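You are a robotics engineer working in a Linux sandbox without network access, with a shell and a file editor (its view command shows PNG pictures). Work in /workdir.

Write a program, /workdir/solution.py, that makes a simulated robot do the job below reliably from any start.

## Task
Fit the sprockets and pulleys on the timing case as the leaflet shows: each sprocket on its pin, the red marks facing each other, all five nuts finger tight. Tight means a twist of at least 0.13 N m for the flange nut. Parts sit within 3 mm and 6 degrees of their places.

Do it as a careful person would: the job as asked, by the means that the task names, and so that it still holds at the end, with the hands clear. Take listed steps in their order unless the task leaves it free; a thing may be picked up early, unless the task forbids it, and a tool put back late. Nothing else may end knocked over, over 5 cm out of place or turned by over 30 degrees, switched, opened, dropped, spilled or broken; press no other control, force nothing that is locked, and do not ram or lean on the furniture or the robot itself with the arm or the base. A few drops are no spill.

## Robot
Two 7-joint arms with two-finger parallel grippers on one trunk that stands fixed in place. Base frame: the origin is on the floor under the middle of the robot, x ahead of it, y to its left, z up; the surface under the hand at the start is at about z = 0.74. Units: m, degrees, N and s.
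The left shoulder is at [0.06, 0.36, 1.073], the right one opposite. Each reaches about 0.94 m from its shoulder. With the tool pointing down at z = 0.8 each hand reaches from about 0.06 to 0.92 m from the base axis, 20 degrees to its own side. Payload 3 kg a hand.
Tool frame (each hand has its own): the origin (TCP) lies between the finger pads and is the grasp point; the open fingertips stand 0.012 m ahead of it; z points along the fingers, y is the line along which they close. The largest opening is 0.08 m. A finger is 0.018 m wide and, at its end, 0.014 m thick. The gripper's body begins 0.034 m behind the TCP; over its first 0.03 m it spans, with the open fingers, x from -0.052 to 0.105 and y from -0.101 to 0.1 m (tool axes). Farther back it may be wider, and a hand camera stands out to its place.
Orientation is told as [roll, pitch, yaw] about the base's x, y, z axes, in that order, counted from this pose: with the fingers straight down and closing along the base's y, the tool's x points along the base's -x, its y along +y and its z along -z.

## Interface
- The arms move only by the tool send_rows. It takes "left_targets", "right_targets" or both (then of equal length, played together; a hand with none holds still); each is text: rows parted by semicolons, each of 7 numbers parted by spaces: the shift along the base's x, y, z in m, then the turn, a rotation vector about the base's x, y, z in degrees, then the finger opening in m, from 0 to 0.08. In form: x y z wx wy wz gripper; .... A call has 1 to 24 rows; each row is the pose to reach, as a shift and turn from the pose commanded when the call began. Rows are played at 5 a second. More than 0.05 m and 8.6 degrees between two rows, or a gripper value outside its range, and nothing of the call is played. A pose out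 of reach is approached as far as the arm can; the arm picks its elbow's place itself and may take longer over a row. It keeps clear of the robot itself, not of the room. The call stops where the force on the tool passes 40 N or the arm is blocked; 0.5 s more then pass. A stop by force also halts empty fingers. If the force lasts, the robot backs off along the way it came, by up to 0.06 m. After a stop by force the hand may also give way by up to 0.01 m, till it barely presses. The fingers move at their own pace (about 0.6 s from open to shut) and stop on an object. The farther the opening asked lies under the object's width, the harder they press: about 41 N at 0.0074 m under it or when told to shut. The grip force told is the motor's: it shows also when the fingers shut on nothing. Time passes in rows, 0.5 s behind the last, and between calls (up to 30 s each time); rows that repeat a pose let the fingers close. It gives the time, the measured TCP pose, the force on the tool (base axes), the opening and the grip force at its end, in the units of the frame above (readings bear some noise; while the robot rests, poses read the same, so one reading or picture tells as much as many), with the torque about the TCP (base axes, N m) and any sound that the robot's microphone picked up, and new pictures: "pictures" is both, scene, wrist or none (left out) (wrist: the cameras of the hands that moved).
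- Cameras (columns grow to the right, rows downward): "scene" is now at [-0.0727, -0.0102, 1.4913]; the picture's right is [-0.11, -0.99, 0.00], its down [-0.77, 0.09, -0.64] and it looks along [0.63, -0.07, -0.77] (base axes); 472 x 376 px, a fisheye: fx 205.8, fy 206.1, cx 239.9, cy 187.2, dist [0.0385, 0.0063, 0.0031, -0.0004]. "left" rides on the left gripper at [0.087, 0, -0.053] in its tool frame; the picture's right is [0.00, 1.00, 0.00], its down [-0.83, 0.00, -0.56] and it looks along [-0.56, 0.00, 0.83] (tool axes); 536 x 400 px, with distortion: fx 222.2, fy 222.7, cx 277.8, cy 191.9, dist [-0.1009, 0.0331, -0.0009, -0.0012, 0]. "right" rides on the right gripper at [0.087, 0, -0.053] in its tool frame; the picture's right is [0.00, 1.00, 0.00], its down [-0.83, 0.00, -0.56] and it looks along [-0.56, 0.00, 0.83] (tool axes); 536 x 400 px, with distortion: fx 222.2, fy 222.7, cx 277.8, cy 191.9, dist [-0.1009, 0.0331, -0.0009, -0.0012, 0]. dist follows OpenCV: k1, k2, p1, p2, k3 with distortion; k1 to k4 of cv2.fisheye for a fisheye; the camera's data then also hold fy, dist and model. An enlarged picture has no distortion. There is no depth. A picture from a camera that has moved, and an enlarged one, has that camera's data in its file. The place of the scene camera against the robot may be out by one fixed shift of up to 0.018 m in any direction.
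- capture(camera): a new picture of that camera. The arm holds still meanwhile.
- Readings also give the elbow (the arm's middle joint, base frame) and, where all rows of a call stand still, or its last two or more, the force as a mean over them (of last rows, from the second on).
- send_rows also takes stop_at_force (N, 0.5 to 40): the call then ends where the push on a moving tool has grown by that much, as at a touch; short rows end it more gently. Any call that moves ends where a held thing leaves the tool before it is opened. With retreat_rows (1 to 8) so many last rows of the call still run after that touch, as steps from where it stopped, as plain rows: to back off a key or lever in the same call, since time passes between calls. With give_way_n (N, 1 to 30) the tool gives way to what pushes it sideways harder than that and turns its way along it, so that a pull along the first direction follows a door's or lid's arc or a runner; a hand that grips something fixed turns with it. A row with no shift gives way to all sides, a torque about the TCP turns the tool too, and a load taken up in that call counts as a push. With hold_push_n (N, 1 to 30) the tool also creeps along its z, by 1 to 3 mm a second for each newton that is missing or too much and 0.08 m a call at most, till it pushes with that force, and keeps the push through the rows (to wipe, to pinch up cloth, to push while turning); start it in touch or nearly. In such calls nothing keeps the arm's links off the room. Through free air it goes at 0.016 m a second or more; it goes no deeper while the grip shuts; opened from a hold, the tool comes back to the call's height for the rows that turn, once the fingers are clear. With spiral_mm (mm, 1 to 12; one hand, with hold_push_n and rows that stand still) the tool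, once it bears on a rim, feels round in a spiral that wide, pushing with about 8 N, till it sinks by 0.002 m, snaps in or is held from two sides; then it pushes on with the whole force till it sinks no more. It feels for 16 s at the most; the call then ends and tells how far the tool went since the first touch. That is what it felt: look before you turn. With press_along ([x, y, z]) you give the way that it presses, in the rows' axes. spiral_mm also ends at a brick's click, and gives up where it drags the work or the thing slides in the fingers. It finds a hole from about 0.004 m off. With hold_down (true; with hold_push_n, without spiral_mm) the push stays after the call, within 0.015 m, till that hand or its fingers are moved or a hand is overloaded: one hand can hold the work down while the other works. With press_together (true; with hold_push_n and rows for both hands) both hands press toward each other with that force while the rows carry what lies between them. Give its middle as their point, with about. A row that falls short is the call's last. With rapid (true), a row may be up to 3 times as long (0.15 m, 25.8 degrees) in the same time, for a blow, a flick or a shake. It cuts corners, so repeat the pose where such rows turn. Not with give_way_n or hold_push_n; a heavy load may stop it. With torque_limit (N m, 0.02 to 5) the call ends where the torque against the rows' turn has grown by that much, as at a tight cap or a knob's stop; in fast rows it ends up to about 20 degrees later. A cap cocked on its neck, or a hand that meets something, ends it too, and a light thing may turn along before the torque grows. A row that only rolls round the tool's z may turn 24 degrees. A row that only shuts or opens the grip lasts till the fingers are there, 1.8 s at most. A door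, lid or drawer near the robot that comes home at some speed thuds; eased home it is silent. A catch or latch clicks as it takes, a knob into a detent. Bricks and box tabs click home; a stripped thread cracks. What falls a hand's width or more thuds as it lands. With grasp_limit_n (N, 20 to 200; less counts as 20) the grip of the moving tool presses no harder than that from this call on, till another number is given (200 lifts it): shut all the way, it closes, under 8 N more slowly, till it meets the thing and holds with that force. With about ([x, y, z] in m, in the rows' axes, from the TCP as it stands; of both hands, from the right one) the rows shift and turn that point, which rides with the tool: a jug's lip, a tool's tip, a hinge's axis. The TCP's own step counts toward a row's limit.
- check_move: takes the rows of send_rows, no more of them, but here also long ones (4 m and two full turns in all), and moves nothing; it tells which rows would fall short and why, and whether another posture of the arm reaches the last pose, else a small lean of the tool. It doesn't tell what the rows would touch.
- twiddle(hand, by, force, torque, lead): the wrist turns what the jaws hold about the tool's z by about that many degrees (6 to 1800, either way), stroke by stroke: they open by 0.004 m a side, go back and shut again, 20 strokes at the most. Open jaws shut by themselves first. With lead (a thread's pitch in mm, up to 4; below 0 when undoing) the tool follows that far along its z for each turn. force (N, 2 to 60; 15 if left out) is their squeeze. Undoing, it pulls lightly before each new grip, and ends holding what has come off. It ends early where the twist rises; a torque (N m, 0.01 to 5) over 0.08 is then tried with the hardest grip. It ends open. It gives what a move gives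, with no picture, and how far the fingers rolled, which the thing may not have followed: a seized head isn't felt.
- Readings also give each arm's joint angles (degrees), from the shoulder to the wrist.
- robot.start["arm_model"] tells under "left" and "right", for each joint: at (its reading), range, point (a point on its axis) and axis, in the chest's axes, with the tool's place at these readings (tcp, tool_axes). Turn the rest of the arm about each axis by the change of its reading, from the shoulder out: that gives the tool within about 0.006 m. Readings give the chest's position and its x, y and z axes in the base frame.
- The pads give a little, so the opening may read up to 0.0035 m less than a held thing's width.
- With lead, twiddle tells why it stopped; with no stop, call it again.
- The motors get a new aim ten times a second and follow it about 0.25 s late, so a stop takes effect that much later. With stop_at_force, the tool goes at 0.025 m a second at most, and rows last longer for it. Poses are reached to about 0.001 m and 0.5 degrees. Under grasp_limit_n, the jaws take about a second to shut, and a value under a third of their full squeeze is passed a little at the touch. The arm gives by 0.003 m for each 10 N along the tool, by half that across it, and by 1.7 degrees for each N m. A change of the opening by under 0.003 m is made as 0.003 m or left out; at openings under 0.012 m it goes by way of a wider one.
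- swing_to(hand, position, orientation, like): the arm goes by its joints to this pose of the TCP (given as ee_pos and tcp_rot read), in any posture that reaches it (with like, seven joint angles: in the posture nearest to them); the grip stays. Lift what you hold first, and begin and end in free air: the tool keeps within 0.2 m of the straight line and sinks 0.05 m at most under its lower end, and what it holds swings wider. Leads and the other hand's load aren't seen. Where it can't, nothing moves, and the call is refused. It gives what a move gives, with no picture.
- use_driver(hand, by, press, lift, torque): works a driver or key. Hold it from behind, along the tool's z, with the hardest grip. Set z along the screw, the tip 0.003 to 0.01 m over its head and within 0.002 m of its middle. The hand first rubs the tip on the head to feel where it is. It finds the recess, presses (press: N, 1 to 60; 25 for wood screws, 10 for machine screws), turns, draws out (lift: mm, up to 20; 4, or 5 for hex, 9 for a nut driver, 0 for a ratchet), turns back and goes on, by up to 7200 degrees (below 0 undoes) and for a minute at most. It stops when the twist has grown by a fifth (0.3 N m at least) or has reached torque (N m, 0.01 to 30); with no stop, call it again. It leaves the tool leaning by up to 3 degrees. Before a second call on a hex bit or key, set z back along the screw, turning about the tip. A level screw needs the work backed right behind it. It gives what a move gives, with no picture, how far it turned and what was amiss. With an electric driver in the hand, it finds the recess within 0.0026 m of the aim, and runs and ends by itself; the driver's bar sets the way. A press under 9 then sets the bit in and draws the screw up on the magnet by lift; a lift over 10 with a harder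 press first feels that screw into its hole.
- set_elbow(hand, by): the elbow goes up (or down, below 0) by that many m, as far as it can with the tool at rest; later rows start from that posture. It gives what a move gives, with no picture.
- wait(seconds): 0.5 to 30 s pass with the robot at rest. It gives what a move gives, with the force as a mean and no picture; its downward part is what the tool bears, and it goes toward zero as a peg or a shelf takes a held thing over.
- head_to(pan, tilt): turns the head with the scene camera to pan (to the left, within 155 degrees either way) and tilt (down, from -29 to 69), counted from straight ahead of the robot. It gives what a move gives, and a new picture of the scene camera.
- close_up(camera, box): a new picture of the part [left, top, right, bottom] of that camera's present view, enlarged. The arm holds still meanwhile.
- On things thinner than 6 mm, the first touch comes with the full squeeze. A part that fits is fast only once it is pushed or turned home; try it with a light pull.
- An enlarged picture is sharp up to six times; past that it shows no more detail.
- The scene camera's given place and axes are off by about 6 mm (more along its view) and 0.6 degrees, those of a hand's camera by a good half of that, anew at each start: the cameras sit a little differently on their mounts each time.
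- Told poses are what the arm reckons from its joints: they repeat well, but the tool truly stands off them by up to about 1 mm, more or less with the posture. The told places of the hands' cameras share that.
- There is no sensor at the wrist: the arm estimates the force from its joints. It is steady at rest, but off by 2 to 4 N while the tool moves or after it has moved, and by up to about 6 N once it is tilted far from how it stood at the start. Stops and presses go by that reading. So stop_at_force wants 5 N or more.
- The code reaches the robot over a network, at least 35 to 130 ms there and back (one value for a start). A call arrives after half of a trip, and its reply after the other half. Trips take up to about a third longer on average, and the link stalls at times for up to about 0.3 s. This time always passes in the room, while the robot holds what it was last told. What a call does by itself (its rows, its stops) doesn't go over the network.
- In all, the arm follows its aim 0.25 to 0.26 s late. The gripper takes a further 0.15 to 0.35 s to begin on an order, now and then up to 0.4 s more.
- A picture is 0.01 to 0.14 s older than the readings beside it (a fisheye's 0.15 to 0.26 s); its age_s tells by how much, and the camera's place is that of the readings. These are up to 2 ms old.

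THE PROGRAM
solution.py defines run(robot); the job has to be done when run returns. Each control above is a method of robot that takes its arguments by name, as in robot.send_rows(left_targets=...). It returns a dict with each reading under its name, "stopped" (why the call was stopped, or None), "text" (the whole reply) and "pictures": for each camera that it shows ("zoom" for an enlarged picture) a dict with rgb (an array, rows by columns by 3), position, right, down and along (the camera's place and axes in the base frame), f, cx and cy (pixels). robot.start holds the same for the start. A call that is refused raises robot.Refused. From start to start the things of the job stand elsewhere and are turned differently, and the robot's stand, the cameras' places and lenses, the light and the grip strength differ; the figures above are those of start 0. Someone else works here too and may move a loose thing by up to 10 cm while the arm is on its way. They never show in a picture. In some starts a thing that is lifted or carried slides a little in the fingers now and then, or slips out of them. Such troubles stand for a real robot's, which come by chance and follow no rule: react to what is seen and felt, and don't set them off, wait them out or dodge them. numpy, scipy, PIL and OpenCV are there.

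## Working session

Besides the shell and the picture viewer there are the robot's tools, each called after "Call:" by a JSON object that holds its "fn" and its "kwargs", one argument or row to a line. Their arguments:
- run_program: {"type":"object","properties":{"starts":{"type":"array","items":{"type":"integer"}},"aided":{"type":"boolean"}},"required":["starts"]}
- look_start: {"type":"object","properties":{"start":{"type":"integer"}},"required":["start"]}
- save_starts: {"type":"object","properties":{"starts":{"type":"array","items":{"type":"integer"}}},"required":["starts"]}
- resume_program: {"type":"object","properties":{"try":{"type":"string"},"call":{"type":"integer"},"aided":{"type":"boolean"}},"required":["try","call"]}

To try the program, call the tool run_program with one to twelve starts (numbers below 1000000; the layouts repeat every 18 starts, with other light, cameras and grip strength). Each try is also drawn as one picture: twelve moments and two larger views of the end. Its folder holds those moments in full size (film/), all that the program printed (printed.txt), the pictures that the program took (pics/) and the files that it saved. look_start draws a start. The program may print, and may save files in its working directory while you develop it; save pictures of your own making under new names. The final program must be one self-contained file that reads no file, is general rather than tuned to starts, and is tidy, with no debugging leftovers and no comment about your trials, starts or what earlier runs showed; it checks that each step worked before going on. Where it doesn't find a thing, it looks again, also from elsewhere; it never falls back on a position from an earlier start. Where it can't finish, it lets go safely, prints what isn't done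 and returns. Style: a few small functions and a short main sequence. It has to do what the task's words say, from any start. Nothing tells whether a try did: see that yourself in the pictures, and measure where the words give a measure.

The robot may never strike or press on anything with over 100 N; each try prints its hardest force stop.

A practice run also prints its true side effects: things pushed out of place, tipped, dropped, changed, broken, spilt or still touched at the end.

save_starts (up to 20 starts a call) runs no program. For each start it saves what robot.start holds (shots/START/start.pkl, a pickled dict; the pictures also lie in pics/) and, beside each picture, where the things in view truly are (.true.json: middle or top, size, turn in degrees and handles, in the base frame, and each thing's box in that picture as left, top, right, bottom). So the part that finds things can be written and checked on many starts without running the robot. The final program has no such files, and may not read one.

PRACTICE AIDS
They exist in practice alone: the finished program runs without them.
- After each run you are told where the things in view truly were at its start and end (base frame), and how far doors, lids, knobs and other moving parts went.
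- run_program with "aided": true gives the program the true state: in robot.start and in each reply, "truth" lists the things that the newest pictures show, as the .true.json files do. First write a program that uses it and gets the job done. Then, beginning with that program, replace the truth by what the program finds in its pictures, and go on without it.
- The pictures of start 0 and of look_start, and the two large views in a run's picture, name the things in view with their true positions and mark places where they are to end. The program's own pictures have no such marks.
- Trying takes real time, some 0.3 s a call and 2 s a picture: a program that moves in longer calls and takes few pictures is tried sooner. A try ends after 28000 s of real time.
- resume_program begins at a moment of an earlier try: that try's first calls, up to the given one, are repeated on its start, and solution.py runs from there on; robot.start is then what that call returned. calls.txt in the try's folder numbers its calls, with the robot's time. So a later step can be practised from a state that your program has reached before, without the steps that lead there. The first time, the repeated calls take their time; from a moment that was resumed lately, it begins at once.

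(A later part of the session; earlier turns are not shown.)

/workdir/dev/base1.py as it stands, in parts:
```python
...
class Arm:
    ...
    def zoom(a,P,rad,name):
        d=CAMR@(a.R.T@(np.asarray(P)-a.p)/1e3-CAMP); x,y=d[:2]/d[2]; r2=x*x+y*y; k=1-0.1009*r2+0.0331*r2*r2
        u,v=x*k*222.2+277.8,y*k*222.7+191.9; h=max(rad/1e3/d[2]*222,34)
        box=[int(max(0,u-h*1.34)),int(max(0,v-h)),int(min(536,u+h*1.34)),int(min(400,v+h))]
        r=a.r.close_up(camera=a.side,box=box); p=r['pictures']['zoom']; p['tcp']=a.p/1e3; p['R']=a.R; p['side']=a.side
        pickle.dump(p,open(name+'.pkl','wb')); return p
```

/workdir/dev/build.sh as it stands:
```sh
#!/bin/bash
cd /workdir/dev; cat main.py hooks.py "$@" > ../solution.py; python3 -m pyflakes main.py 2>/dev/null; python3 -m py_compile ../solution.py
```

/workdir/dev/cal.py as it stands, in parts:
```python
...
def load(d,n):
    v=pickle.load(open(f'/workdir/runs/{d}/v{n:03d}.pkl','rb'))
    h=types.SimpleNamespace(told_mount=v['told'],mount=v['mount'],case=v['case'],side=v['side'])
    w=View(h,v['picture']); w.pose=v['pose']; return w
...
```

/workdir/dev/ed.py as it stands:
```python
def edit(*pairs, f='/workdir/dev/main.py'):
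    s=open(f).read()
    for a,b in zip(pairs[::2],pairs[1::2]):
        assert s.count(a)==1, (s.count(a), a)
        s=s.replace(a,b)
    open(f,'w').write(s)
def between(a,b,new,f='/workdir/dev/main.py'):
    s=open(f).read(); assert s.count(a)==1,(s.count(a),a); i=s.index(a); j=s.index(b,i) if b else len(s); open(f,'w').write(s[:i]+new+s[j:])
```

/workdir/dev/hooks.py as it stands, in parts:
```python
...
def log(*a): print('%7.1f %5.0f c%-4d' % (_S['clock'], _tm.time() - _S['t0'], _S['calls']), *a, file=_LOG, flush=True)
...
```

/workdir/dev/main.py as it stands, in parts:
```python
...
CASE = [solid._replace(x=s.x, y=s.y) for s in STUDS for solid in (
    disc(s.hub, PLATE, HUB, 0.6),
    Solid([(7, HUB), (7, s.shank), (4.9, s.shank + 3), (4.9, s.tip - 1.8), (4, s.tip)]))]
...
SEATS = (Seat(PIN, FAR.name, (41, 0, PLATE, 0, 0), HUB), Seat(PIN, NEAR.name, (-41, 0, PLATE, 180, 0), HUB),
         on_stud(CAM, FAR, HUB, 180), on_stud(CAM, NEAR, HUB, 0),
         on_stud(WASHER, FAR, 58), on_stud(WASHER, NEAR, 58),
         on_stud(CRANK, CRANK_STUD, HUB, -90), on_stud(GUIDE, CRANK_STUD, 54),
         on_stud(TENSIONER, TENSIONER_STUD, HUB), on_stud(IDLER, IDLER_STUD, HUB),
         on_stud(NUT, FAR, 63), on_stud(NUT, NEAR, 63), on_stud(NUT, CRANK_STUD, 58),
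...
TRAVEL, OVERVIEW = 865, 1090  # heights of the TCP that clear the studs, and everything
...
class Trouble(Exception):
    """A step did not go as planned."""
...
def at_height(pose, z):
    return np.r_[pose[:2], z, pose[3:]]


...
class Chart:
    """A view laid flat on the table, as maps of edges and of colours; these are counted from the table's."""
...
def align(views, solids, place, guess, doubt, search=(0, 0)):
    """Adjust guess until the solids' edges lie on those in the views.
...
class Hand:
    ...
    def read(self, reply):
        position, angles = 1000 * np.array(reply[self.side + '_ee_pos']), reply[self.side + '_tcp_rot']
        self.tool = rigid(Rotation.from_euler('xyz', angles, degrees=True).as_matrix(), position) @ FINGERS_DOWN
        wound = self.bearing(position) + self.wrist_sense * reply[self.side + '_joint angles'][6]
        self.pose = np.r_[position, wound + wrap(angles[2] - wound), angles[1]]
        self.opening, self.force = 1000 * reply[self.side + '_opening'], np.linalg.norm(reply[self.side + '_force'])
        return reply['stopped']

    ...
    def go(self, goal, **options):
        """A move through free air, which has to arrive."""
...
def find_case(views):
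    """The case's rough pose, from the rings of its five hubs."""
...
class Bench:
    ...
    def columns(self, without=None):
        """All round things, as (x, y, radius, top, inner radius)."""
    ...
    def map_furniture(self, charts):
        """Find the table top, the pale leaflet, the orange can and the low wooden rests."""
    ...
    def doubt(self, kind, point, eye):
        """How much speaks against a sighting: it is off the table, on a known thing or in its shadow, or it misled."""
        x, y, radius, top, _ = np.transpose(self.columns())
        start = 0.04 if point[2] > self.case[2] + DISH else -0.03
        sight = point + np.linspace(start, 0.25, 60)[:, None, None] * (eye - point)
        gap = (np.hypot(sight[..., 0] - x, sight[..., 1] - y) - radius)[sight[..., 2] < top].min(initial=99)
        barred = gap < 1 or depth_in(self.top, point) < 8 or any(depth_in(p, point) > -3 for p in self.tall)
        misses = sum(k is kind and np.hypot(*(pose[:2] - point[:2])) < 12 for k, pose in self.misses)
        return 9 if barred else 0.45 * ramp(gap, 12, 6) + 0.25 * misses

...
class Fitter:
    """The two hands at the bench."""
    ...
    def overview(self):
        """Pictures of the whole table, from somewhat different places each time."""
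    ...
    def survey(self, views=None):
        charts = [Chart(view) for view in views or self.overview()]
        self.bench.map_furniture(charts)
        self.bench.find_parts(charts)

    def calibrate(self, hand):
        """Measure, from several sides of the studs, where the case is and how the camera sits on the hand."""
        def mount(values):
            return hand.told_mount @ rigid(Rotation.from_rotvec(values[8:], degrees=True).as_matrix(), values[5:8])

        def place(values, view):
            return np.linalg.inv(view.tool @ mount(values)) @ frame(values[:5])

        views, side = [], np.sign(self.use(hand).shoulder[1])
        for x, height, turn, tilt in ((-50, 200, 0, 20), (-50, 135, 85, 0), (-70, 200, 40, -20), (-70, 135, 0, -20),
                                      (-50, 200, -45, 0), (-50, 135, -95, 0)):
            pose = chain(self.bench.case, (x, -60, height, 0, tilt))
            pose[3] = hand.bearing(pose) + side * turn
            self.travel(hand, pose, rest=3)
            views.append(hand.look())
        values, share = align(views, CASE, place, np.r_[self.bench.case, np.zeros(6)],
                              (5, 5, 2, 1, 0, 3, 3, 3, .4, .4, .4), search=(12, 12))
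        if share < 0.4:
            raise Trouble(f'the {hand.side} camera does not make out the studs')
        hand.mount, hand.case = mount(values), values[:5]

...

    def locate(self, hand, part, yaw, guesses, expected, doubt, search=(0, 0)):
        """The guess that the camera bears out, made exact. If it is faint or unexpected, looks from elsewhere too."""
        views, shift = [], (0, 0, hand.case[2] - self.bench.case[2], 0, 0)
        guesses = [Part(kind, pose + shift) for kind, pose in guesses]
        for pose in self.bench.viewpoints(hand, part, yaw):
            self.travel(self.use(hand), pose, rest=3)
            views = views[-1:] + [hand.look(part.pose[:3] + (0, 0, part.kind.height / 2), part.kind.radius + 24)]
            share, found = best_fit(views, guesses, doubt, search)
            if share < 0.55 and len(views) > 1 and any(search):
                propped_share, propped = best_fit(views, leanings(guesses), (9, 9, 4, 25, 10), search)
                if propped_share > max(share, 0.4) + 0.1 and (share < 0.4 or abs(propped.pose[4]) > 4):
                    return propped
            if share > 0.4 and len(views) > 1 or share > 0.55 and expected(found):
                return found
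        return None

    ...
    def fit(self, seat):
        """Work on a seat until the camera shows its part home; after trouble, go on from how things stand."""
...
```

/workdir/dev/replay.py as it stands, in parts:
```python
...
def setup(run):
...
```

View /workdir/pics/t.png

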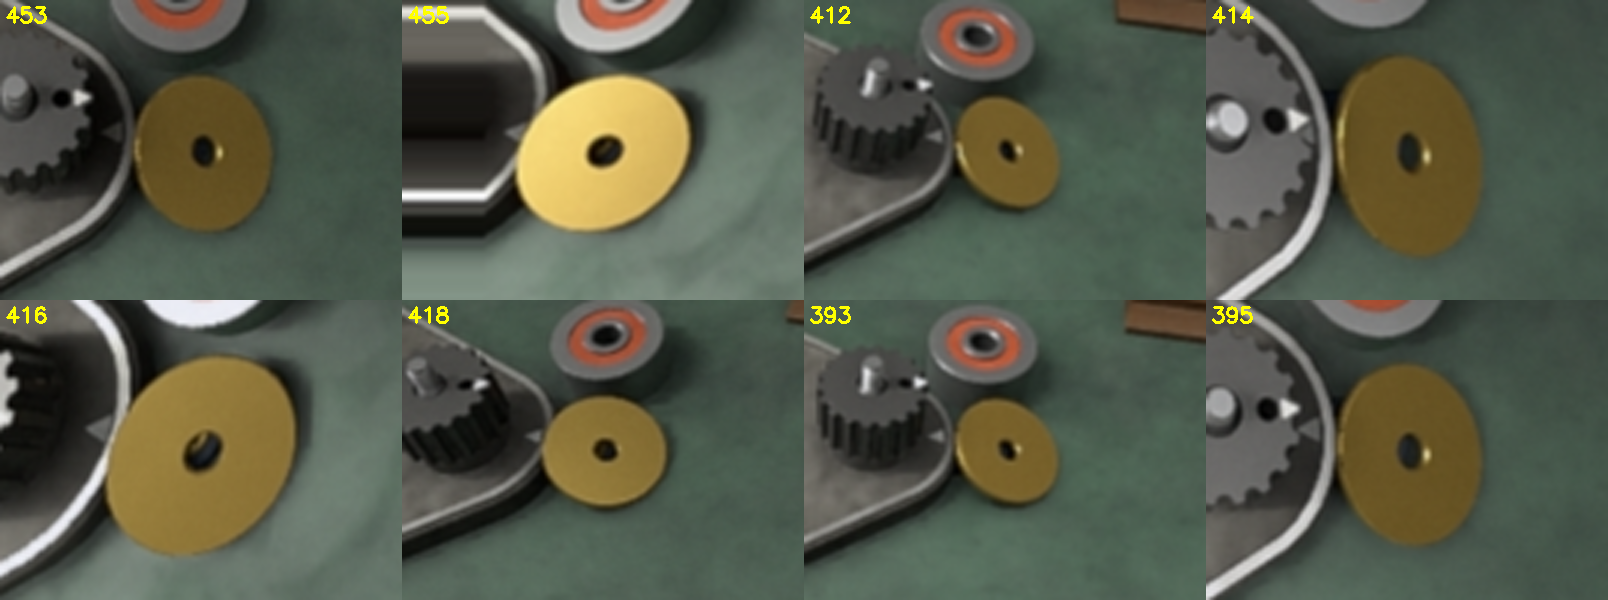

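```bash
cd /workdir/dev; cat ed.py; cat > e1.py <<'E'
from ed import *
edit('''        x, y, radius, top, _ = np.transpose(self.columns())
''','''        x, y, radius, top, _ = np.transpose([c for c in self.columns() if c[2] > 0.75 * kind.radius] + [np.zeros(5)])
''',
'''        """How much speaks against a sighting: it is off the table, on a known thing or in its shadow, or it misled."""
''','''        """How much speaks against a sighting: it is off the table, on or behind a sizeable thing, or it misled."""
''')
between('''        values, share = align(views, CASE, place''','''    def locate(self''','''        values = np.r_[self.bench.case, np.zeros(6)]
        for _ in range(6):
            before = values
            values, share = align(views, CASE, place, before, (5, 5, 2, 1, 0, 3, 3, 3, .4, .4, .4), search=(12, 12))
            if share > 0.6 and abs(values - before).max() < 1:
                hand.mount, hand.case = mount(values), values[:5]
                return True
        return False

    def prepare(self):
        """Find the case, calibrate both cameras on it and find the parts."""
        for hand in self.hands:
            hand.go(at_height(hand.pose, OVERVIEW))
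        for _ in range(3):
            views = self.overview()
            self.bench.case = find_case(views)
            if self.bench.case is not None:
                self.bench.map_furniture([Chart(view) for view in views])
                if all(self.calibrate(hand) for hand in self.hands[::-1]):
                    self.bench.case = np.mean([hand.case for hand in self.hands], 0)
                    return self.survey(views)
        raise Trouble('the timing case is not to be made out')

''')
E
python3 e1.py; grep -n "def locate" -B36 main.py | head -60; cat drop.py limit.py; grep -n "experiment" *.py | head
```

```text
def edit(*pairs, f='/workdir/dev/main.py'):
    s=open(f).read()
    for a,b in zip(pairs[::2],pairs[1::2]):
        assert s.count(a)==1, (s.count(a), a)
        s=s.replace(a,b)
    open(f,'w').write(s)
def between(a,b,new,f='/workdir/dev/main.py'):
    s=open(f).read(); assert s.count(a)==1,(s.count(a),a); i=s.index(a); j=s.index(b,i) if b else len(s); open(f,'w').write(s[:i]+new+s[j:])
991-        def mount(values):
992-            return hand.told_mount @ rigid(Rotation.from_rotvec(values[8:], degrees=True).as_matrix(), values[5:8])
993-
994-        def place(values, view):
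995-            return np.linalg.inv(view.tool @ mount(values)) @ frame(values[:5])
996-
997-        views, side = [], np.sign(self.use(hand).shoulder[1])
998-        for x, height, turn, tilt in ((-50, 200, 0, 20), (-50, 135, 85, 0), (-70, 200, 40, -20), (-70, 135, 0, -20),
999-                                      (-50, 200, -45, 0), (-50, 135, -95, 0)):
1000-            pose = chain(self.bench.case, (x, -60, height, 0, tilt))
1001-            pose[3] = hand.bearing(pose) + side * turn
1002-            self.travel(hand, pose, rest=3)
1003-            views.append(hand.look())
1004-        values = np.r_[self.bench.case, np.zeros(6)]
1005-        for _ in range(6):
1006-            before = values
1007-            values, share = align(views, CASE, place, before, (5, 5, 2, 1, 0, 3, 3, 3, .4, .4, .4), search=(12, 12))
1008-            if share > 0.6 and abs(values - before).max() < 1:
1009-                hand.mount, hand.case = mount(values), values[:5]
1010-                return True
1011-        return False
1012-
1013-    def prepare(self):
1014-        """Find the case, calibrate both cameras on it and find the parts."""
1015-        for hand in self.hands:
1016-            hand.go(at_height(hand.pose, OVERVIEW))
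1017-        for _ in range(3):
1018-            views = self.overview()
1019-            self.bench.case = find_case(views)
1020-            if self.bench.case is not None:
1021-                self.bench.map_furniture([Chart(view) for view in views])
1022-                if all(self.calibrate(hand) for hand in self.hands[::-1]):
1023-                    self.bench.case = np.mean([hand.case for hand in self.hands], 0)
1024-                    return self.survey(views)
1025-        raise Trouble('the timing case is not to be made out')
1026-
1027:    def locate(self, hand, part, yaw, guesses, expected, doubt, search=(0, 0)):


_ins = Fitter.insert; _dropped = set(); _rng = np.random.default_rng()
def _insert(s, plan):
    key = SEATS.index(plan.seat)
    if key not in _dropped and _rng.random() < 0.6:
        _dropped.add(key); hand = plan.hand; s.approached = plan.seat
        goal = at_height(holding(np.r_[chain(hand.case, plan.seat.pose)[:3], plan.goal[3:]], hand.load[1]), TRAVEL)
        f = max(0, _rng.uniform(-0.4, 1)); at = hand.pose + f * (goal - hand.pose); at[4] = _rng.uniform(-30, 30) if plan.seat.kind is NUT else _rng.uniform(-6, 6)
        s.travel(hand, at); log('DROP', plan.seat.kind.name, hand.pose, 'f %.2f' % f)
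        hand.set_jaws(min(80, hand.opening + 8)); hand.load = None
        s.robot.wait(seconds=2); hand.look(hand.pose[:3] * (1, 1, 0) + (0, 0, 750), 400)
        raise Trouble('dropped on purpose')
    _dropped.add(key)
    return _ins(s, plan)
Fitter.insert = _insert
_lg = Fitter.let_go
def _let_go(s):
    _S['troubles'] += 1
    if _S['troubles'] > 3: _lg(s); raise KeyError
    _lg(s)
Fitter.let_go = _let_go
def experiment(robot):
    fitter = Fitter(robot)
    fitter.prepare()
    for seat in SEATS:
        _S['troubles'] = 0
        if seat.kind not in (PIN, CAM): fitter.approached = seat; log('NEGATIVE', seat.kind.name, fitter.inspect(seat) is not None); fitter.approached = None
        try: fitter.fit(seat)
        except (Trouble, KeyError):
            log('SKIPPED', seat.kind.name)
            if seat.kind is not NUT: return


_S['troubles'] = 0
_lg = Fitter.let_go
def _let_go(s):
    _S['troubles'] += 1
    if _S['troubles'] > 7: raise SystemExit
    _lg(s)
Fitter.let_go = _let_go
drop.py:23:def experiment(robot):
dropcam.py:23:def experiment(robot):
exp.py:2:def experiment(robot):
hooks.py:75:    try: (globals().get('experiment') or _run)(_Proxy(robot))
upto2.py:3:def experiment(robot):
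```

```bash
cd /workdir/dev; cat > e1.py <<'E'
from ed import *
edit('''np.transpose([c for c in self.columns() if c[2] > 0.75 * kind.radius] + [np.zeros(5)])''','''np.transpose(self.columns())''',
'''        gap = (np.hypot(sight[..., 0] - x, sight[..., 1] - y) - radius)[sight[..., 2] < top].min(initial=99)
''','''        telling = (sight[..., 2] < top) & (radius > 0.75 * kind.radius)
        gap = (np.hypot(sight[..., 0] - x, sight[..., 1] - y) - radius)[telling].min(initial=99)
''')
E
python3 e1.py; rm ../runs/031_start113/cal.pkl
cat > mkresume.py <<'E'
# mkresume.py RUN first last : dev build that goes on with seats first..last-1 of a plain run
from replay import *
import base64,zlib
run,first,last=sys.argv[1],int(sys.argv[2]),int(sys.argv[3]); F=setup(run); st=dict(F.robot.start)
st['pictures']={k:{**v,'rgb':np.zeros_like(v['rgb'])} for k,v in st['pictures'].items()}
blob=base64.b64encode(zlib.compress(pickle.dumps((st,{h.side:(h.mount,h.case) for h in F.hands})))).decode()
open('resume.py','w').write('''

import base64 as _b, zlib as _z
_ST, _CAL = _pk.loads(_z.decompress(_b.b64decode(%r)))
class _Resumed:
    start = _ST
    def __init__(s, r): s._r = r
    def __getattr__(s, k): return getattr(s._r, k)
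def experiment(robot):
    fitter = Fitter(_Resumed(robot)); r = robot.wait(seconds=0.5); _S['n'] = 9
    for h in fitter.hands: h.read(r); h.aim = h.tool; h.mount, h.case = _CAL[h.side]; h.jaws = h.opening
    fitter.bench.case = np.mean([h.case for h in fitter.hands], 0); fitter.bench.fitted = list(SEATS[:%d])
    for h in fitter.hands: h.go(at_height(h.pose, OVERVIEW))
    fitter.survey()
    try:
        for seat in SEATS[%d:%d]: fitter.fit(seat)
    except Trouble as t: log('FAILED', t)
'''%(blob,first,first,last))
E
python3 mkresume.py 031_start112 7 8; ./build.sh resume.py; sed -n 1,3p ../runs/031_start112/calls.txt; grep -n "" ../runs/031_start112/calls.txt | sed -n 195,225p | cut -d: -f2 | tr '\n' '|'
```

```text
1 1.0 s send_rows
2 1.8 s send_rows
3 4.5 s send_rows
195 340.9 s close_up|196 344.1 s send_rows|197 344.3 s close_up|198 349.2 s send_rows|199 349.3 s close_up|200 352.0 s send_rows|201 352.1 s close_up|202 354.4 s send_rows|203 354.5 s close_up|204 357.3 s send_rows|205 357.4 s close_up|206 359.7 s send_rows|207 359.8 s close_up|208 361.7 s send_rows|209 364.7 s send_rows|210 364.8 s close_up|211 367.1 s send_rows|212 367.2 s close_up|213 369.9 s send_rows|214 370.0 s close_up|215 372.3 s send_rows|216 372.4 s close_up|217 378.7 s send_rows|218 380.1 s send_rows|219 381.1 s send_rows|220 382.3 s send_rows|221 387.0 s send_rows|222 388.3 s send_rows|223 388.4 s close_up|224 391.5 s send_rows|225 391.6 s close_up|
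```

Call:
{"fn": "resume_program", "kwargs": {
  "try": "031_start112",
  "call": 220,
  "aided": true
}}

```text
start 112: the program ran to its end; ended at 524 s after 82 calls; force stops 0; side effects: none; picture: runs/033_start112/film.png
truly, at the start (base frame, m): drive pin middle [0.734, 0.35, 0.752], turned 68.0 degrees; cam sprocket middle [0.515, 0.155, 0.755], turned 139.0 degrees; sprocket washer middle [0.676, 0.416, 0.756], turned -85.0 degrees; drive pin middle [0.79, 0.154, 0.752], turned 53.0 degrees; cam sprocket middle [0.84, 0.337, 0.755], turned 68.0 degrees; sprocket washer middle [0.681, 0.36, 0.756], turned -85.0 degrees; crank sprocket middle [0.597, -0.283, 0.753], turned -60.0 degrees; belt guide middle [0.773, -0.345, 0.756], turned -101.0 degrees; idler pulley middle [0.716, -0.222, 0.753], turned 33.0 degrees; tensioner pulley middle [0.458, -0.089, 0.753], turned -166.0 degrees; flange nut middle [0.766, -0.515, 0.746], turned -101.0 degrees; flange nut middle [0.706, -0.427, 0.746], turned -148.0 degrees; flange nut middle [0.891, -0.335, 0.746], turned 87.0 degrees; flange nut middle [0.605, -0.369, 0.746], turned 177.0 degrees; flange nut middle [0.546, -0.363, 0.746], turned 5.0 degrees; pin rack middle [0.6, 0.345, 0.748], turned -90.0 degrees
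truly, at the end (base frame, m): drive pin middle [0.701, 0.063, 0.768], turned 59.0 degrees; cam sprocket middle [0.717, 0.063, 0.783], turned -178.0 degrees; sprocket washer middle [0.603, 0.064, 0.8], turned -114.0 degrees; drive pin middle [0.619, 0.063, 0.768], turned 146.0 degrees; cam sprocket middle [0.603, 0.063, 0.783], turned -2.0 degrees; sprocket washer middle [0.717, 0.063, 0.8], turned -66.0 degrees; crank sprocket middle [0.66, -0.162, 0.781], turned -87.0 degrees; belt guide middle [0.66, -0.162, 0.796], turned -158.0 degrees; idler pulley middle [0.717, -0.222, 0.753], turned 32.0 degrees; tensioner pulley middle [0.458, -0.089, 0.753], turned -166.0 degrees; flange nut middle [0.891, -0.335, 0.746], turned 87.0 degrees; guide rest middle [0.773, -0.346, 0.747], turned -101.0 degrees; timing leaflet middle [0.927, -0.034, 0.873], turned -88.0 degrees
belt guide at the crank stud: the right hand was stopped: stopped in row 4 (right hand): the held thing left the tool; the commanded pose is now the measured one
```

```bash
cd /workdir; grep -v "^.\{22\}    \(send\|wait\)" runs/033_start112/log.txt | grep -v "truth \(flange\|drive\|cam\|sprock\|pin\|tens\|timing\|guide rest\)" | cut -c1-260; grep -n "" runs/031_start114/calls.txt | awk -F: '{print $2}' | sed -n 400,640p | grep -v send_rows | tr '\n' '|' | cut -c1-3000
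```

```text
  383.4   706 c1         wait r 1 [ 349.6 -540.3 1090. ] [0.0, 0.1, 0.1] F [-0.7, 1.1, 0.1] T -0.05 g6.1 {'seconds': 0.5}  
  384.3   708 c2         send l 1 [ 349.9  540.1 1090.2] [-0.2, -0.1, -0.3] F [0.9, -1.1, -0.8] T 0.09 g48.5   
  385.1   709 c3         send r 1 [ 349.6 -540.3 1090. ] [0.0, 0.1, 0.1] F [-0.6, 1.1, 0.2] T -0.04 g6.1   
  388.2   714 c4         send r 12 [ 420.  -144.9 1089.6] [-0.1, 0.1, 0.1] F [-1.1, 2.1, -0.4] T 0.02 g6.1   
  390.9   720 c6         send r 8 [ 690.  -144.7 1089.9] [0.0, 0.1, 0.1] F [-0.4, 1.5, 0.6] T -0.13 g6.1   
  393.4   725 c8         send r 9 [ 689.8 -444.6 1089.8] [0.1, 0.1, 0.1] F [-0.6, 1.3, 0.3] T -0.22 g6.1   
  395.9   730 c10        send r 8 [ 420.4 -444.3 1089.9] [0.0, 0.0, 0.1] F [-0.6, 1.3, -0.2] T -0.11 g6.1   
  397.4   733 c12        send r 3 [ 349.8 -539.3 1089.9] [0.2, 0.0, 0.1] F [0.1, 1.7, 1.9] T -0.05 g6.1   
  400.4   738 c13        send l 12 [ 419.7  145.1 1089.4] [-0.1, -0.1, -0.3] F [-0.1, -0.4, -0.4] T 0.15 g48.5   
  402.8   743 c15        send l 8 [ 690.   145.9 1089.5] [0.0, 0.3, -0.2] F [1.0, -0.9, -0.5] T 0.03 g48.5   
  406.1   749 c17        send l 9 [ 690.1  444.4 1089.8] [0.0, 0.2, -0.2] F [1.4, 0.0, -0.2] T 0.3 g48.5   
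  406.1   749 c17         truth washer rest [679. 383. 747.] -85.0 tilt 0
  408.7   754 c19        send l 8 [ 420.1  444.5 1089.7] [-0.1, 0.1, -0.2] F [1.3, -1.1, -0.1] T -0.01 g48.5   
  408.7   760 c20   FIND_PARTS idler(717,-223) tensi(458,-90) belt (653,-234) flang(605,-366) flang(887,-334) flang(763,-515) flang(543,-361) flang(704,-422) tall [(array([ 827., -246.], dtype=float32), array([1041.,  179.], dtype=float32)), (array([ 880., -67
  414.6   768 c21        send l 3 [ 349.4  539.3 1089.5] [-0.2, 0.0, -0.2] F [1.0, -1.1, -0.1] T 0.22 g48.5   
  418.5   775 c22        send r 16 [ 652.5 -233.4  865.1] [0.0, -0.3, 49.6] F [-0.4, 2.4, 0.6] T -0.1 g6.1   
  422.1   781 c24        send r 11 [ 653.2 -233.2  865.1] [0.1, -0.2, -10.1] F [-0.4, 0.8, 0.4] T -0.11 g6.1   
  422.1   783 c25     seen v017 belt  0 [ 652.19 -232.46  753.85    3.34    0.  ] d [-0.78  1.42  0.  ] share 0.38 {'0@750': 0.38, '0@735': 0.29}
  422.1   790 c25     seen v017,v018 belt  0 [ 653.91 -230.25  750.33   57.47  -22.74] d [1.09 3.53 5.62] share 0.83 {'0@750': 0.35, '0@735': 0.26, 'lean0': 0.83}
  422.1   790 c25   LOCATE True
  422.1   790 c25   CHOOSE belt guide->crank lie 0 [ 653.91 -230.25  750.33   57.47  -22.74] right (56, 9) take [ 0.  0. 11.  0.  0.] put [ 0. 16.  0.] goal [430.    60.   740.29  50.     0.  ] direct False
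  432.1   804 c26        send r 10 [ 651.8 -233.3  865.5] [-0.3, -22.8, 57.7] F [-0.8, 1.3, 0.5] T -0.14 g64.6   
  433.9   807 c27        send r 6 [ 651.9 -233.6  776.3] [-0.3, -22.8, 57.4] F [-0.2, 2.7, -1.1] T -0.06 g64.6   
  435.8   810 c28        send r 6 [ 651.9 -233.5  760.7] [-0.3, -22.8, 57.4] F [-0.2, 2.1, 0.5] T 0.09 g64.6 {'stop_at_force': 10}  
  437.8   815 c29        send r 2 [ 651.8 -233.5  760.6] [-0.3, -22.8, 57.4] F [-0.1, 2.0, 0.6] T 0.1 g54.9   
  439.6   820 c30        send r 6 [ 651.2 -232.9  864.7] [-0.2, -22.7, 57.4] F [-1.2, 2.2, -1.4] T -0.31 g54.9   
  439.6   820 c30         truth belt guide [ 653. -230.  856.] -120.0 tilt 22
  442.4   828 c31        send r 10 [429.8  60.3 864.4] [-0.1, 0.0, 50.0] F [-1.1, 3.1, -0.1] T -0.11 g54.9   
  442.4   828 c31         truth belt guide [430.  61. 855.] -128.0 tilt 1
  443.9   832 c32        send r 4 [429.8  59.9 769.5] [-0.1, -0.1, 50.0] F [-0.3, 1.1, 0.9] T 0.18 g54.9   
  443.9   832 c32         truth belt guide [430.  60. 761.] -128.0 tilt 1
  446.6   839 c33        send r 10 [430.2  60.1 753.4] [-0.1, -0.1, 50.0] F [-0.3, 1.6, 1.5] T -0.12 g54.9 {'stop_at_force': 6}  
  446.6   839 c33         truth belt guide [430.  60. 744.] -128.0 tilt 1
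  447.6   843 c34        send r 2 [430.2  60.1 753.4] [-0.1, -0.1, 50.0] F [-0.3, 1.7, 1.5] T -0.11 g54.9   
  448.9   846 c35        send r 2 [430.2  60.1 753.5] [-0.1, -0.1, 50.0] F [-0.4, 1.6, 2.2] T -0.13 g61.9   
  448.9   846 c35         truth belt guide [430.  60. 742.] -128.0 tilt 0
  450.8   849 c36        send r 6 [430.2  60.4 865.6] [-0.1, -0.1, 50.0] F [-1.6, 1.9, -0.9] T -0.22 g61.9   
  452.4   852 c37        send r 4 [430.3  60.2 864.7] [-0.1, -0.1, 50.0] F [-1.7, 0.8, 0.0] T -0.15 g61.9   
  452.4   853 c38     seen v019 belt  0 [429.95  59.54 739.85  -0.29   0.  ] d [-0.05 -0.46  0.  ] share 0.70 {'0@750': 0.22, '0@735': 0.7}
  452.4   853 c38   LOCATE True
  452.4   853 c38   CHOOSE belt guide->crank lie 0 [429.95  59.54 739.85  -0.29   0.  ] right (56, 9) take [ 0.  0. 11. 50.  0.] put [ 0. 16.  0.] goal [ 660.38 -161.86  794.29  -30.05    0.  ] direct True
  454.1   855 c39        send r 1 [430.1  59.1 864.7] [-0.1, -0.1, 49.5] F [-1.2, 2.5, 0.8] T -0.25 g65.0   
  456.0   858 c40        send r 6 [430.1  59.7 760.7] [-0.1, -0.1, 49.5] F [1.1, 1.1, -0.3] T -0.03 g65.0   
  457.5   861 c41        send r 4 [430.3  59.3 752.2] [0.0, -0.1, 49.5] F [-0.5, 1.1, 2.5] T 0.16 g65.0 {'stop_at_force': 10}  
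  458.5   862 c42        send r 2 [430.1  59.3 752.2] [0.0, -0.1, 49.5] F [-1.3, 0.9, 0.9] T 0.15 g65.0   
  460.5   867 c43        send r 2 [430.1  59.3 752.2] [0.0, 0.0, 49.5] F [-1.0, 1.6, 0.7] T 0.11 g54.9   
  462.0   870 c44        send r 6 [429.5  59.6 823.7] [-0.2, 0.1, 49.5] F [-1.4, 2.1, -0.9] T -0.12 g0.0  STOP stopped in row 4 (right hand): the held thing left the tool 
  462.0   870 c44         truth belt guide [430.  59. 742.] -127.0 tilt 0
  462.0   870 c44   TROUBLE in attempt the right hand was stopped: stopped in row 4 (right hand): the held thing left the tool; the commanded pose is now the measured one
  463.1   872 c45        send r 2 [429.5  59.6 823.7] [-0.2, 0.1, 49.5] F [-0.9, 2.1, -0.6] T -0.06 g0.0   
  464.5   874 c46        send r 2 [429.5  59.6 823.7] [-0.2, 0.1, 49.5] F [-1.1, 2.2, -0.6] T -0.06 g6.1   
  465.8   876 c47        send r 3 [429.3  59.9 865. ] [-0.2, 0.1, 49.5] F [-0.1, 1.2, -0.3] T 0.01 g6.1   
  469.9   883 c48        send r 17 [ 349.8 -539.9 1090. ] [0.1, -0.1, 0.1] F [-2.4, 1.4, -1.4] T -0.04 g6.1   
  473.4   889 c49        send l 11 [ 455.   194.8 1089.4] [-0.1, 0.2, -0.2] F [0.0, -1.2, -0.6] T 0.16 g48.5   
  475.9   894 c51        send l 8 [ 725.   195.4 1089.7] [0.0, 0.2, -0.2] F [-0.5, -1.4, 0.2] T 0.25 g48.5   
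  478.6   900 c53        send l 9 [ 724.5  494.6 1089.4] [-0.1, 0.2, -0.2] F [0.0, -1.1, -0.6] T 0.17 g48.5   
  481.0   905 c55        send l 8 [ 454.9  494.7 1089.5] [-0.1, 0.1, -0.2] F [0.3, 0.0, -0.7] T 0.25 g48.5   
  482.5   908 c57        send l 3 [ 349.7  539.6 1089.5] [-0.1, -0.1, -0.3] F [0.2, -1.1, 0.5] T 0.21 g48.5   
  485.8   914 c58        send r 13 [ 454.8  -95.1 1089.7] [-0.1, -0.1, 0.1] F [-1.0, 0.2, -0.1] T 0.06 g6.1   
  488.2   919 c60        send r 8 [ 724.6  -95.5 1090.3] [0.0, -0.1, 0.0] F [0.8, 1.9, -1.7] T -0.15 g6.1   
  490.9   924 c62        send r 9 [ 725.  -394.7 1089.8] [0.0, -0.1, 0.0] F [-1.6, 2.6, -0.2] T -0.13 g6.1   
  493.4   929 c64        send r 8 [ 454.6 -394.5 1089.8] [0.0, -0.2, 0.0] F [1.7, 1.9, -0.1] T -0.03 g6.1   
  493.4   935 c65   FIND_PARTS idler(716,-223) tensi(458,-90) belt (429,65) flang(543,-360) flang(888,-333) flang(602,-366) flang(763,-513) flang(702,-423) tall [(array([ 826., -246.], dtype=float32), array([1041.,  179.], dtype=float32)), (array([ 880., -670.
  502.2   947 c66        send r 16 [428.5  64.9 865.1] [0.2, 0.0, 50.0] F [-1.9, 1.6, 1.3] T -0.07 g6.1   
  502.2   949 c67     seen v028 belt  0 [429.18  58.03 739.85   1.07   0.  ] d [ 0.62 -6.97  0.  ] share 0.71 {'0@750': 0.23, '0@735': 0.71}
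  502.2   949 c67   LOCATE True
  502.2   949 c67   CHOOSE belt guide->crank lie 0 [429.18  58.03 739.85   1.07   0.  ] right (56, 9) take [ 0.  0. 11. 50.  0.] put [ 0. 16.  0.] goal [ 660.38 -161.86  794.29  -30.05    0.  ] direct True
  503.9   952 c68        send r 1 [428.9  58.3 864.9] [0.2, 0.0, 50.8] F [-2.7, 0.4, -1.2] T -0.1 g65.0   
  505.8   955 c69        send r 6 [429.   57.9 761.3] [0.2, 0.0, 50.8] F [-1.3, 1.6, -0.1] T 0.03 g65.0   
  507.4   958 c70        send r 5 [428.9  58.  752.1] [0.0, 0.0, 50.8] F [-1.6, 2.0, 4.1] T -0.14 g64.8 {'stop_at_force': 10}  
  508.5   959 c71        send r 2 [429.   57.9 752.2] [0.2, 0.0, 50.8] F [0.0, 2.0, 0.8] T -0.12 g65.0   
  510.2   963 c72        send r 2 [429.   57.9 752.2] [0.1, 0.0, 50.8] F [0.1, 2.4, 0.2] T -0.13 g54.9   
  512.1   969 c73        send r 6 [428.7  57.4 864.9] [0.1, 0.1, 50.8] F [-0.6, 2.0, 0.0] T -0.08 g54.9   
  512.1   969 c73         truth belt guide [429.  58. 855.] -127.0 tilt 0
  514.8   977 c74        send r 10 [ 659.6 -162.8  864.9] [0.0, -0.3, 19.8] F [0.4, 0.3, -2.5] T -0.11 g54.9   
  514.8   977 c74         truth belt guide [ 660. -162.  855.] -158.0 tilt 0
  514.8   978 c75     align v029 in_hand 2 [-0.49  0.38 12.75 50.   -0.21] d [-0.49  0.38  0.39  0.   -0.21] share 0.80
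  514.8   978 c75     align v029 in_hand 2 [-2.92 -0.05 15.11 50.    1.39] d [-2.92 -0.05 -1.25  0.    1.39] share 0.55
  514.8   978 c75     align v029 in_hand 2 [-0.11  0.02 20.35 50.    0.02] d [-0.11  0.02 -0.    0.    0.02] share 0.12
  516.7   983 c76        send r 5 [ 658.9 -162.8  824.3] [0.1, -0.2, 19.9] F [-0.1, 2.2, 0.8] T -0.06 g54.9   
  516.7   983 c76         truth belt guide [ 660. -162.  814.] -158.0 tilt 0
  518.4   989 c77        send r 5 [ 658.9 -162.   806.4] [0.1, -0.2, 19.9] F [-0.8, 0.8, 2.4] T 0.11 g54.9 {'stop_at_force': 14}  
  518.4   989 c77         truth belt guide [ 660. -161.  796.] -158.0 tilt 0
  519.4   994 c78        send r 2 [ 659.1 -162.1  806.8] [0.1, -0.1, 19.9] F [-0.4, 1.0, -1.3] T 0.02 g54.9   
  519.4   994 c78         truth belt guide [ 660. -161.  797.] -158.0 tilt 0
  520.7   997 c79        send r 2 [ 659.1 -162.1  806.9] [0.1, -0.2, 19.9] F [-0.2, 1.2, -0.4] T 0.01 g61.9   
  520.7   997 c79         truth belt guide [ 660. -162.  796.] -158.0 tilt 0
  521.9   999 c80        send r 3 [ 658.7 -162.1  865.1] [0.1, -0.2, 19.8] F [-0.7, 0.4, 0.7] T -0.26 g61.9   
  521.9   999 c80   ATTEMPT belt guide->crank
  523.4  1001 c81        send r 4 [ 659.7 -162.3  865. ] [0.1, -0.2, 19.9] F [-0.9, 1.2, 1.1] T -0.05 g61.9   
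  523.4  1002 c82   IS_HOME True [-0.    0.25  0.06 -0.    0.  ]
  523.4  1002 c82     seen v030 belt  0 [ 659.66 -162.54  793.91   -0.03    0.  ] d [-0.    0.25  0.06] share 0.79 {'0@790': 0.79, '0@795': 0.75, '0@800': 0.11}
  523.4  1002 c82   LOCATE True
  523.4  1002 c82   IS_HOME True [-0.    0.25  0.06 -0.    0.  ]
  523.4  1002 c82   END
403 815.7 s close_up|405 817.9 s close_up|407 820.5 s close_up|409 822.7 s close_up|412 826.7 s close_up|414 828.9 s close_up|416 831.2 s close_up|418 833.5 s close_up|422 842.9 s close_up|431 859.6 s close_up|433 861.8 s close_up|435 864.3 s close_up|437 866.5 s close_up|440 870.8 s close_up|442 873.0 s close_up|444 875.4 s close_up|446 877.6 s close_up|448 883.7 s close_up|452 894.5 s close_up|462 912.1 s close_up|464 914.5 s close_up|466 916.9 s close_up|468 919.0 s close_up|471 924.2 s close_up|473 926.4 s close_up|475 928.9 s close_up|477 931.3 s close_up|480 939.8 s close_up|484 952.2 s close_up|496 972.7 s close_up|498 975.1 s close_up|500 977.5 s close_up|502 979.9 s close_up|505 984.7 s close_up|507 986.9 s close_up|509 989.5 s close_up|511 991.6 s close_up|515 1001.8 s close_up|518 1012.1 s close_up|527 1031.4 s close_up|533 1091.1 s twiddle|551 1156.5 s twiddle|570 1231.2 s twiddle|580 1241.2 s close_up|582 1245.6 s close_up|591 1262.0 s close_up|595 1319.3 s twiddle|613 1385.0 s twiddle|632 1450.7 s twiddle|
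```

```bash
cd /workdir; sed -n 372,432p runs/031_start114/calls.txt | tr '\n' '|'; python3 - <<'E'
import json,glob
for f in sorted(glob.glob('/workdir/runs/031_start114/pics/*zoom.json'))[60:135]:
    c=json.load(open(f))
    if c['position'][2]<1.1: print(f[-13:-10],c['position'],c['along'],c['f'])
E
```

```text
372 763.2 s send_rows|373 763.3 s close_up|374 766.2 s send_rows|375 766.2 s close_up|376 767.4 s send_rows|377 770.6 s send_rows|378 770.6 s close_up|379 772.8 s send_rows|380 772.8 s close_up|381 775.2 s send_rows|382 775.2 s close_up|383 777.4 s send_rows|384 777.4 s close_up|385 783.2 s send_rows|386 783.2 s close_up|387 788.0 s send_rows|388 793.4 s send_rows|389 796.2 s send_rows|390 796.3 s close_up|391 798.6 s send_rows|392 799.6 s send_rows|393 800.3 s send_rows|394 801.1 s send_rows|395 802.0 s send_rows|396 802.8 s send_rows|397 803.9 s send_rows|398 805.3 s send_rows|399 806.9 s send_rows|400 811.4 s send_rows|401 812.6 s send_rows|402 815.7 s send_rows|403 815.7 s close_up|404 817.9 s send_rows|405 817.9 s close_up|406 820.4 s send_rows|407 820.5 s close_up|408 822.6 s send_rows|409 822.7 s close_up|410 824.1 s send_rows|411 826.6 s send_rows|412 826.7 s close_up|413 828.8 s send_rows|414 828.9 s close_up|415 831.2 s send_rows|416 831.2 s close_up|417 833.4 s send_rows|418 833.5 s close_up|419 837.1 s send_rows|420 842.1 s send_rows|421 842.8 s send_rows|422 842.9 s close_up|423 845.6 s send_rows|424 847.1 s send_rows|425 848.6 s send_rows|426 849.6 s send_rows|427 851.1 s send_rows|428 851.9 s send_rows|429 856.4 s send_rows|430 859.5 s send_rows|431 859.6 s close_up|432 861.7 s send_rows|398 [0.4644, -0.125, 0.9185] [0.4827, 0.2798, -0.8299] 1085.4
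402 [0.5627, -0.002, 0.9195] [-0.1493, -0.5441, -0.8257] 1069.7
431 [0.4643, -0.1252, 0.918] [0.4868, 0.2828, -0.8264] 1085.4
436 [0.6246, -0.1081, 0.9198] [-0.5375, 0.1631, -0.8273] 1083.0
469 [0.5408, 0.0028, 0.9197] [0.0043, -0.5576, -0.8301] 1070.9
495 [0.4641, -0.1243, 0.9182] [0.4861, 0.2764, -0.8291] 1085.4
500 [0.5627, -0.0012, 0.9191] [-0.138, -0.5419, -0.829] 1084.2
529 [0.465, -0.1241, 0.9185] [0.4883, 0.2768, -0.8277] 1085.4
533 [0.6239, -0.1084, 0.919] [-0.5387, 0.1679, -0.8257] 1069.7
565 [0.5398, 0.0028, 0.9185] [0.0011, -0.5651, -0.825] 1069.7
568 [0.4547, -0.1001, 0.9183] [0.5545, 0.0871, -0.8277] 1085.4
577 [0.5371, 0.0087, 0.9178] [0.4257, 0.3656, -0.8277] 820.4
633 [0.5632, -0.0118, 0.9182] [0.2606, 0.498, -0.8271] 815.5
635 [0.6295, -0.2339, 0.9186] [0.4843, -0.2819, -0.8282] 1085.4
644 [0.5787, -0.189, 0.9184] [0.5319, 0.1888, -0.8255] 830.3
703 [0.5754, -0.1447, 0.9188] [0.5525, -0.097, -0.8279] 841.2
705 [0.3338, -0.0412, 0.919] [0.4851, 0.2816, -0.8279] 1085.4
708 [0.3438, 0.0578, 0.9184] [0.4275, -0.3675, -0.8259] 1070.9
717 [0.5263, 0.0004, 0.9196] [0.4341, -0.3573, -0.827] 782.8
774 [0.6239, 0.026, 0.9193] [-0.1959, -0.524, -0.8288] 823.9
778 [0.5327, -0.403, 0.9181] [0.4899, -0.2774, -0.8264] 1085.4
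786 [0.6448, -0.0951, 0.918] [0.5284, 0.1943, -0.8265] 821.8
838 [0.6835, -0.1392, 0.9189] [0.2829, 0.482, -0.8292] 849.5
```

```bash
cd /workdir/dev; python3 mkresume.py 031_start114 11 12; ./build.sh resume.py limit.py
```

```text
(no output)
```

Call:
{"fn": "resume_program", "kwargs": {
  "try": "031_start114",
  "call": 364,
  "aided": true
}}

```text
start 114: the program ran to its end; ended at 753 s after 4 calls; force stops 0; side effects: none; picture: runs/034_start114/film.png
truly, at the start (base frame, m): drive pin middle [0.688, 0.13, 0.744], turned 93.0 degrees; cam sprocket middle [0.508, 0.147, 0.755], turned -146.0 degrees; sprocket washer middle [0.686, 0.385, 0.756], turned -92.0 degrees; cam sprocket middle [0.711, 0.241, 0.755], turned -91.0 degrees; sprocket washer middle [0.684, 0.329, 0.756], turned -92.0 degrees; crank sprocket middle [0.582, -0.327, 0.753], turned 123.0 degrees; belt guide middle [0.85, -0.342, 0.756], turned -115.0 degrees; idler pulley middle [0.679, -0.551, 0.753], turned 164.0 degrees; tensioner pulley middle [0.581, -0.22, 0.753], turned 100.0 degrees; flange nut middle [0.541, -0.086, 0.746], turned -138.0 degrees; flange nut middle [0.608, -0.451, 0.746], turned -157.0 degrees; flange nut middle [0.78, -0.16, 0.746], turned -86.0 degrees; flange nut middle [0.706, -0.28, 0.746], turned 107.0 degrees; flange nut middle [0.8, -0.071, 0.746], turned 7.0 degrees; pin rack middle [0.6, 0.345, 0.748], turned -90.0 degrees; washer rest middle [0.685, 0.357, 0.747], turned -92.0 degrees
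truly, at the end (base frame, m): drive pin middle [0.701, 0.063, 0.768], turned -61.0 degrees; cam sprocket middle [0.603, 0.063, 0.783], turned -1.0 degrees; sprocket washer middle [0.603, 0.064, 0.8], turned -121.0 degrees; cam sprocket middle [0.717, 0.063, 0.783], turned -178.0 degrees; sprocket washer middle [0.717, 0.064, 0.8], turned -61.0 degrees; crank sprocket middle [0.66, -0.162, 0.781], turned -88.0 degrees; belt guide middle [0.661, -0.162, 0.796], turned -147.0 degrees; idler pulley middle [0.726, -0.067, 0.781], turned -155.0 degrees; tensioner pulley middle [0.594, -0.054, 0.781], turned 100.0 degrees; flange nut middle [0.541, -0.086, 0.746], turned -138.0 degrees; flange nut middle [0.608, -0.451, 0.746], turned -157.0 degrees; flange nut middle [0.717, 0.063, 0.809], turned -84.0 degrees; flange nut middle [0.706, -0.28, 0.746], turned 107.0 degrees; flange nut middle [0.41, 0.0, 0.746], turned 47.0 degrees; timing leaflet middle [0.935, -0.039, 0.873], turned -90.0 degrees
, line 1352, in experiment
    for h in fitter.hands: h.go(at_height(h.pose, OVERVIEW))
                           ~~~~^^^^^^^^^^^^^^^^^^^^^^^^^^^^^
  File "solution.py", line 588, in go
    raise OutOfReach(f'the {self.side} hand does not reach')
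<run_path>.OutOfReach: the left hand does not reach
```

```bash
cd /workdir; grep -v truth runs/034_start114/log.txt | head -5 | cut -c1-200; cd dev; sed -i 's/for h in fitter.hands: h.go(at_height(h.pose, OVERVIEW))/for h in fitter.hands: fitter.park(h)/' mkresume.py; python3 mkresume.py 031_start114 11 12; ./build.sh resume.py limit.py; sed -n 335,366p ../runs/031_start114/calls.txt | tr '\n' '|'
```

```text
  749.8  1485 c1         wait r 1 [ 349.8 -540.4 1090.1] [-0.1, 0.4, 0.1] F [0.5, -0.1, 1.2] T -0.25 g25.0 {'seconds': 0.5}  
  752.0  1489 c2         send l 8 [ 542.3  -81.5 1013.7] [0.3, -0.3, -162.1] F [2.5, 1.0, -2.0] T 0.07 g32.8   ['left hand out of reach, approached as far as the arm can: row 7 (row 7: joint 1 at its 
  752.7  1490 c3         send l 2 [ 542.4  -80.2 1026.6] [0.1, -0.3, -162.2] F [-0.1, -1.0, 0.3] T -0.12 g32.8   ['left hand out of reach, approached as far as the arm can: row 1 (row 1: joint 1 at it
  753.5  1492 c4         send l 2 [ 542.3  -80.2 1038.5] [0.2, -0.3, -162.2] F [-0.3, -0.2, -1.5] T 0.02 g32.8   ['left hand out of reach, approached as far as the arm can: row 1 (row 1: joint 1 at it
  753.5  1492 c4    Traceback (most recent call last):
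335 655.8 s send_rows|336 656.8 s send_rows|337 657.7 s send_rows|338 658.6 s send_rows|339 659.6 s send_rows|340 660.5 s send_rows|341 715.1 s twiddle|342 716.5 s send_rows|343 717.4 s send_rows|344 718.3 s send_rows|345 719.3 s send_rows|346 720.2 s send_rows|347 721.2 s send_rows|348 722.1 s send_rows|349 723.2 s send_rows|350 724.5 s send_rows|351 725.8 s send_rows|352 725.9 s close_up|353 729.1 s send_rows|354 729.1 s close_up|355 734.0 s send_rows|356 739.3 s send_rows|357 740.0 s send_rows|358 740.1 s close_up|359 743.1 s send_rows|360 744.5 s send_rows|361 745.4 s send_rows|362 746.4 s send_rows|363 747.5 s send_rows|364 748.7 s send_rows|365 750.3 s send_rows|366 754.8 s send_rows|
```

Call:
{"fn": "resume_program", "kwargs": {
  "try": "031_start114",
  "call": 364,
  "aided": true
}}

```text
start 114: the program ran to its end; ended at 1016 s after 89 calls; force stops 0; side effects: none; picture: runs/035_start114/film.png
truly, at the start (base frame, m): drive pin middle [0.688, 0.13, 0.744], turned 93.0 degrees; cam sprocket middle [0.508, 0.147, 0.755], turned -146.0 degrees; sprocket washer middle [0.686, 0.385, 0.756], turned -92.0 degrees; cam sprocket middle [0.711, 0.241, 0.755], turned -91.0 degrees; sprocket washer middle [0.684, 0.329, 0.756], turned -92.0 degrees; crank sprocket middle [0.582, -0.327, 0.753], turned 123.0 degrees; belt guide middle [0.85, -0.342, 0.756], turned -115.0 degrees; idler pulley middle [0.679, -0.551, 0.753], turned 164.0 degrees; tensioner pulley middle [0.581, -0.22, 0.753], turned 100.0 degrees; flange nut middle [0.541, -0.086, 0.746], turned -138.0 degrees; flange nut middle [0.608, -0.451, 0.746], turned -157.0 degrees; flange nut middle [0.78, -0.16, 0.746], turned -86.0 degrees; flange nut middle [0.706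, -0.28, 0.746], turned 107.0 degrees; flange nut middle [0.8, -0.071, 0.746], turned 7.0 degrees; pin rack middle [0.6, 0.345, 0.748], turned -90.0 degrees; washer rest middle [0.685, 0.357, 0.747], turned -92.0 degrees
truly, at the end (base frame, m): cam sprocket middle [0.603, 0.063, 0.783], turned -1.0 degrees; sprocket washer middle [0.603, 0.064, 0.8], turned -122.0 degrees; cam sprocket middle [0.717, 0.063, 0.783], turned -178.0 degrees; sprocket washer middle [0.717, 0.064, 0.8], turned -61.0 degrees; crank sprocket middle [0.66, -0.162, 0.781], turned -88.0 degrees; belt guide middle [0.661, -0.162, 0.796], turned -147.0 degrees; idler pulley middle [0.726, -0.067, 0.781], turned -155.0 degrees; tensioner pulley middle [0.594, -0.054, 0.781], turned 100.0 degrees; flange nut middle [0.603, 0.063, 0.809], turned 157.0 degrees; flange nut middle [0.608, -0.451, 0.746], turned -157.0 degrees; flange nut middle [0.717, 0.063, 0.809], turned -84.0 degrees; flange nut middle [0.706, -0.28, 0.746], turned 107.0 degrees; flange nut middle [0.41, 0.0, 0.746], turned 47.0 degrees; pin rack middle [0.6, 0.345, 0.748], turned -90.0 degrees; washer rest middle [0.685, 0.355, 0.747], turned -91.0 degrees; timing leaflet middle [0.935, -0.039, 0.873], turned -90.0 degrees
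```

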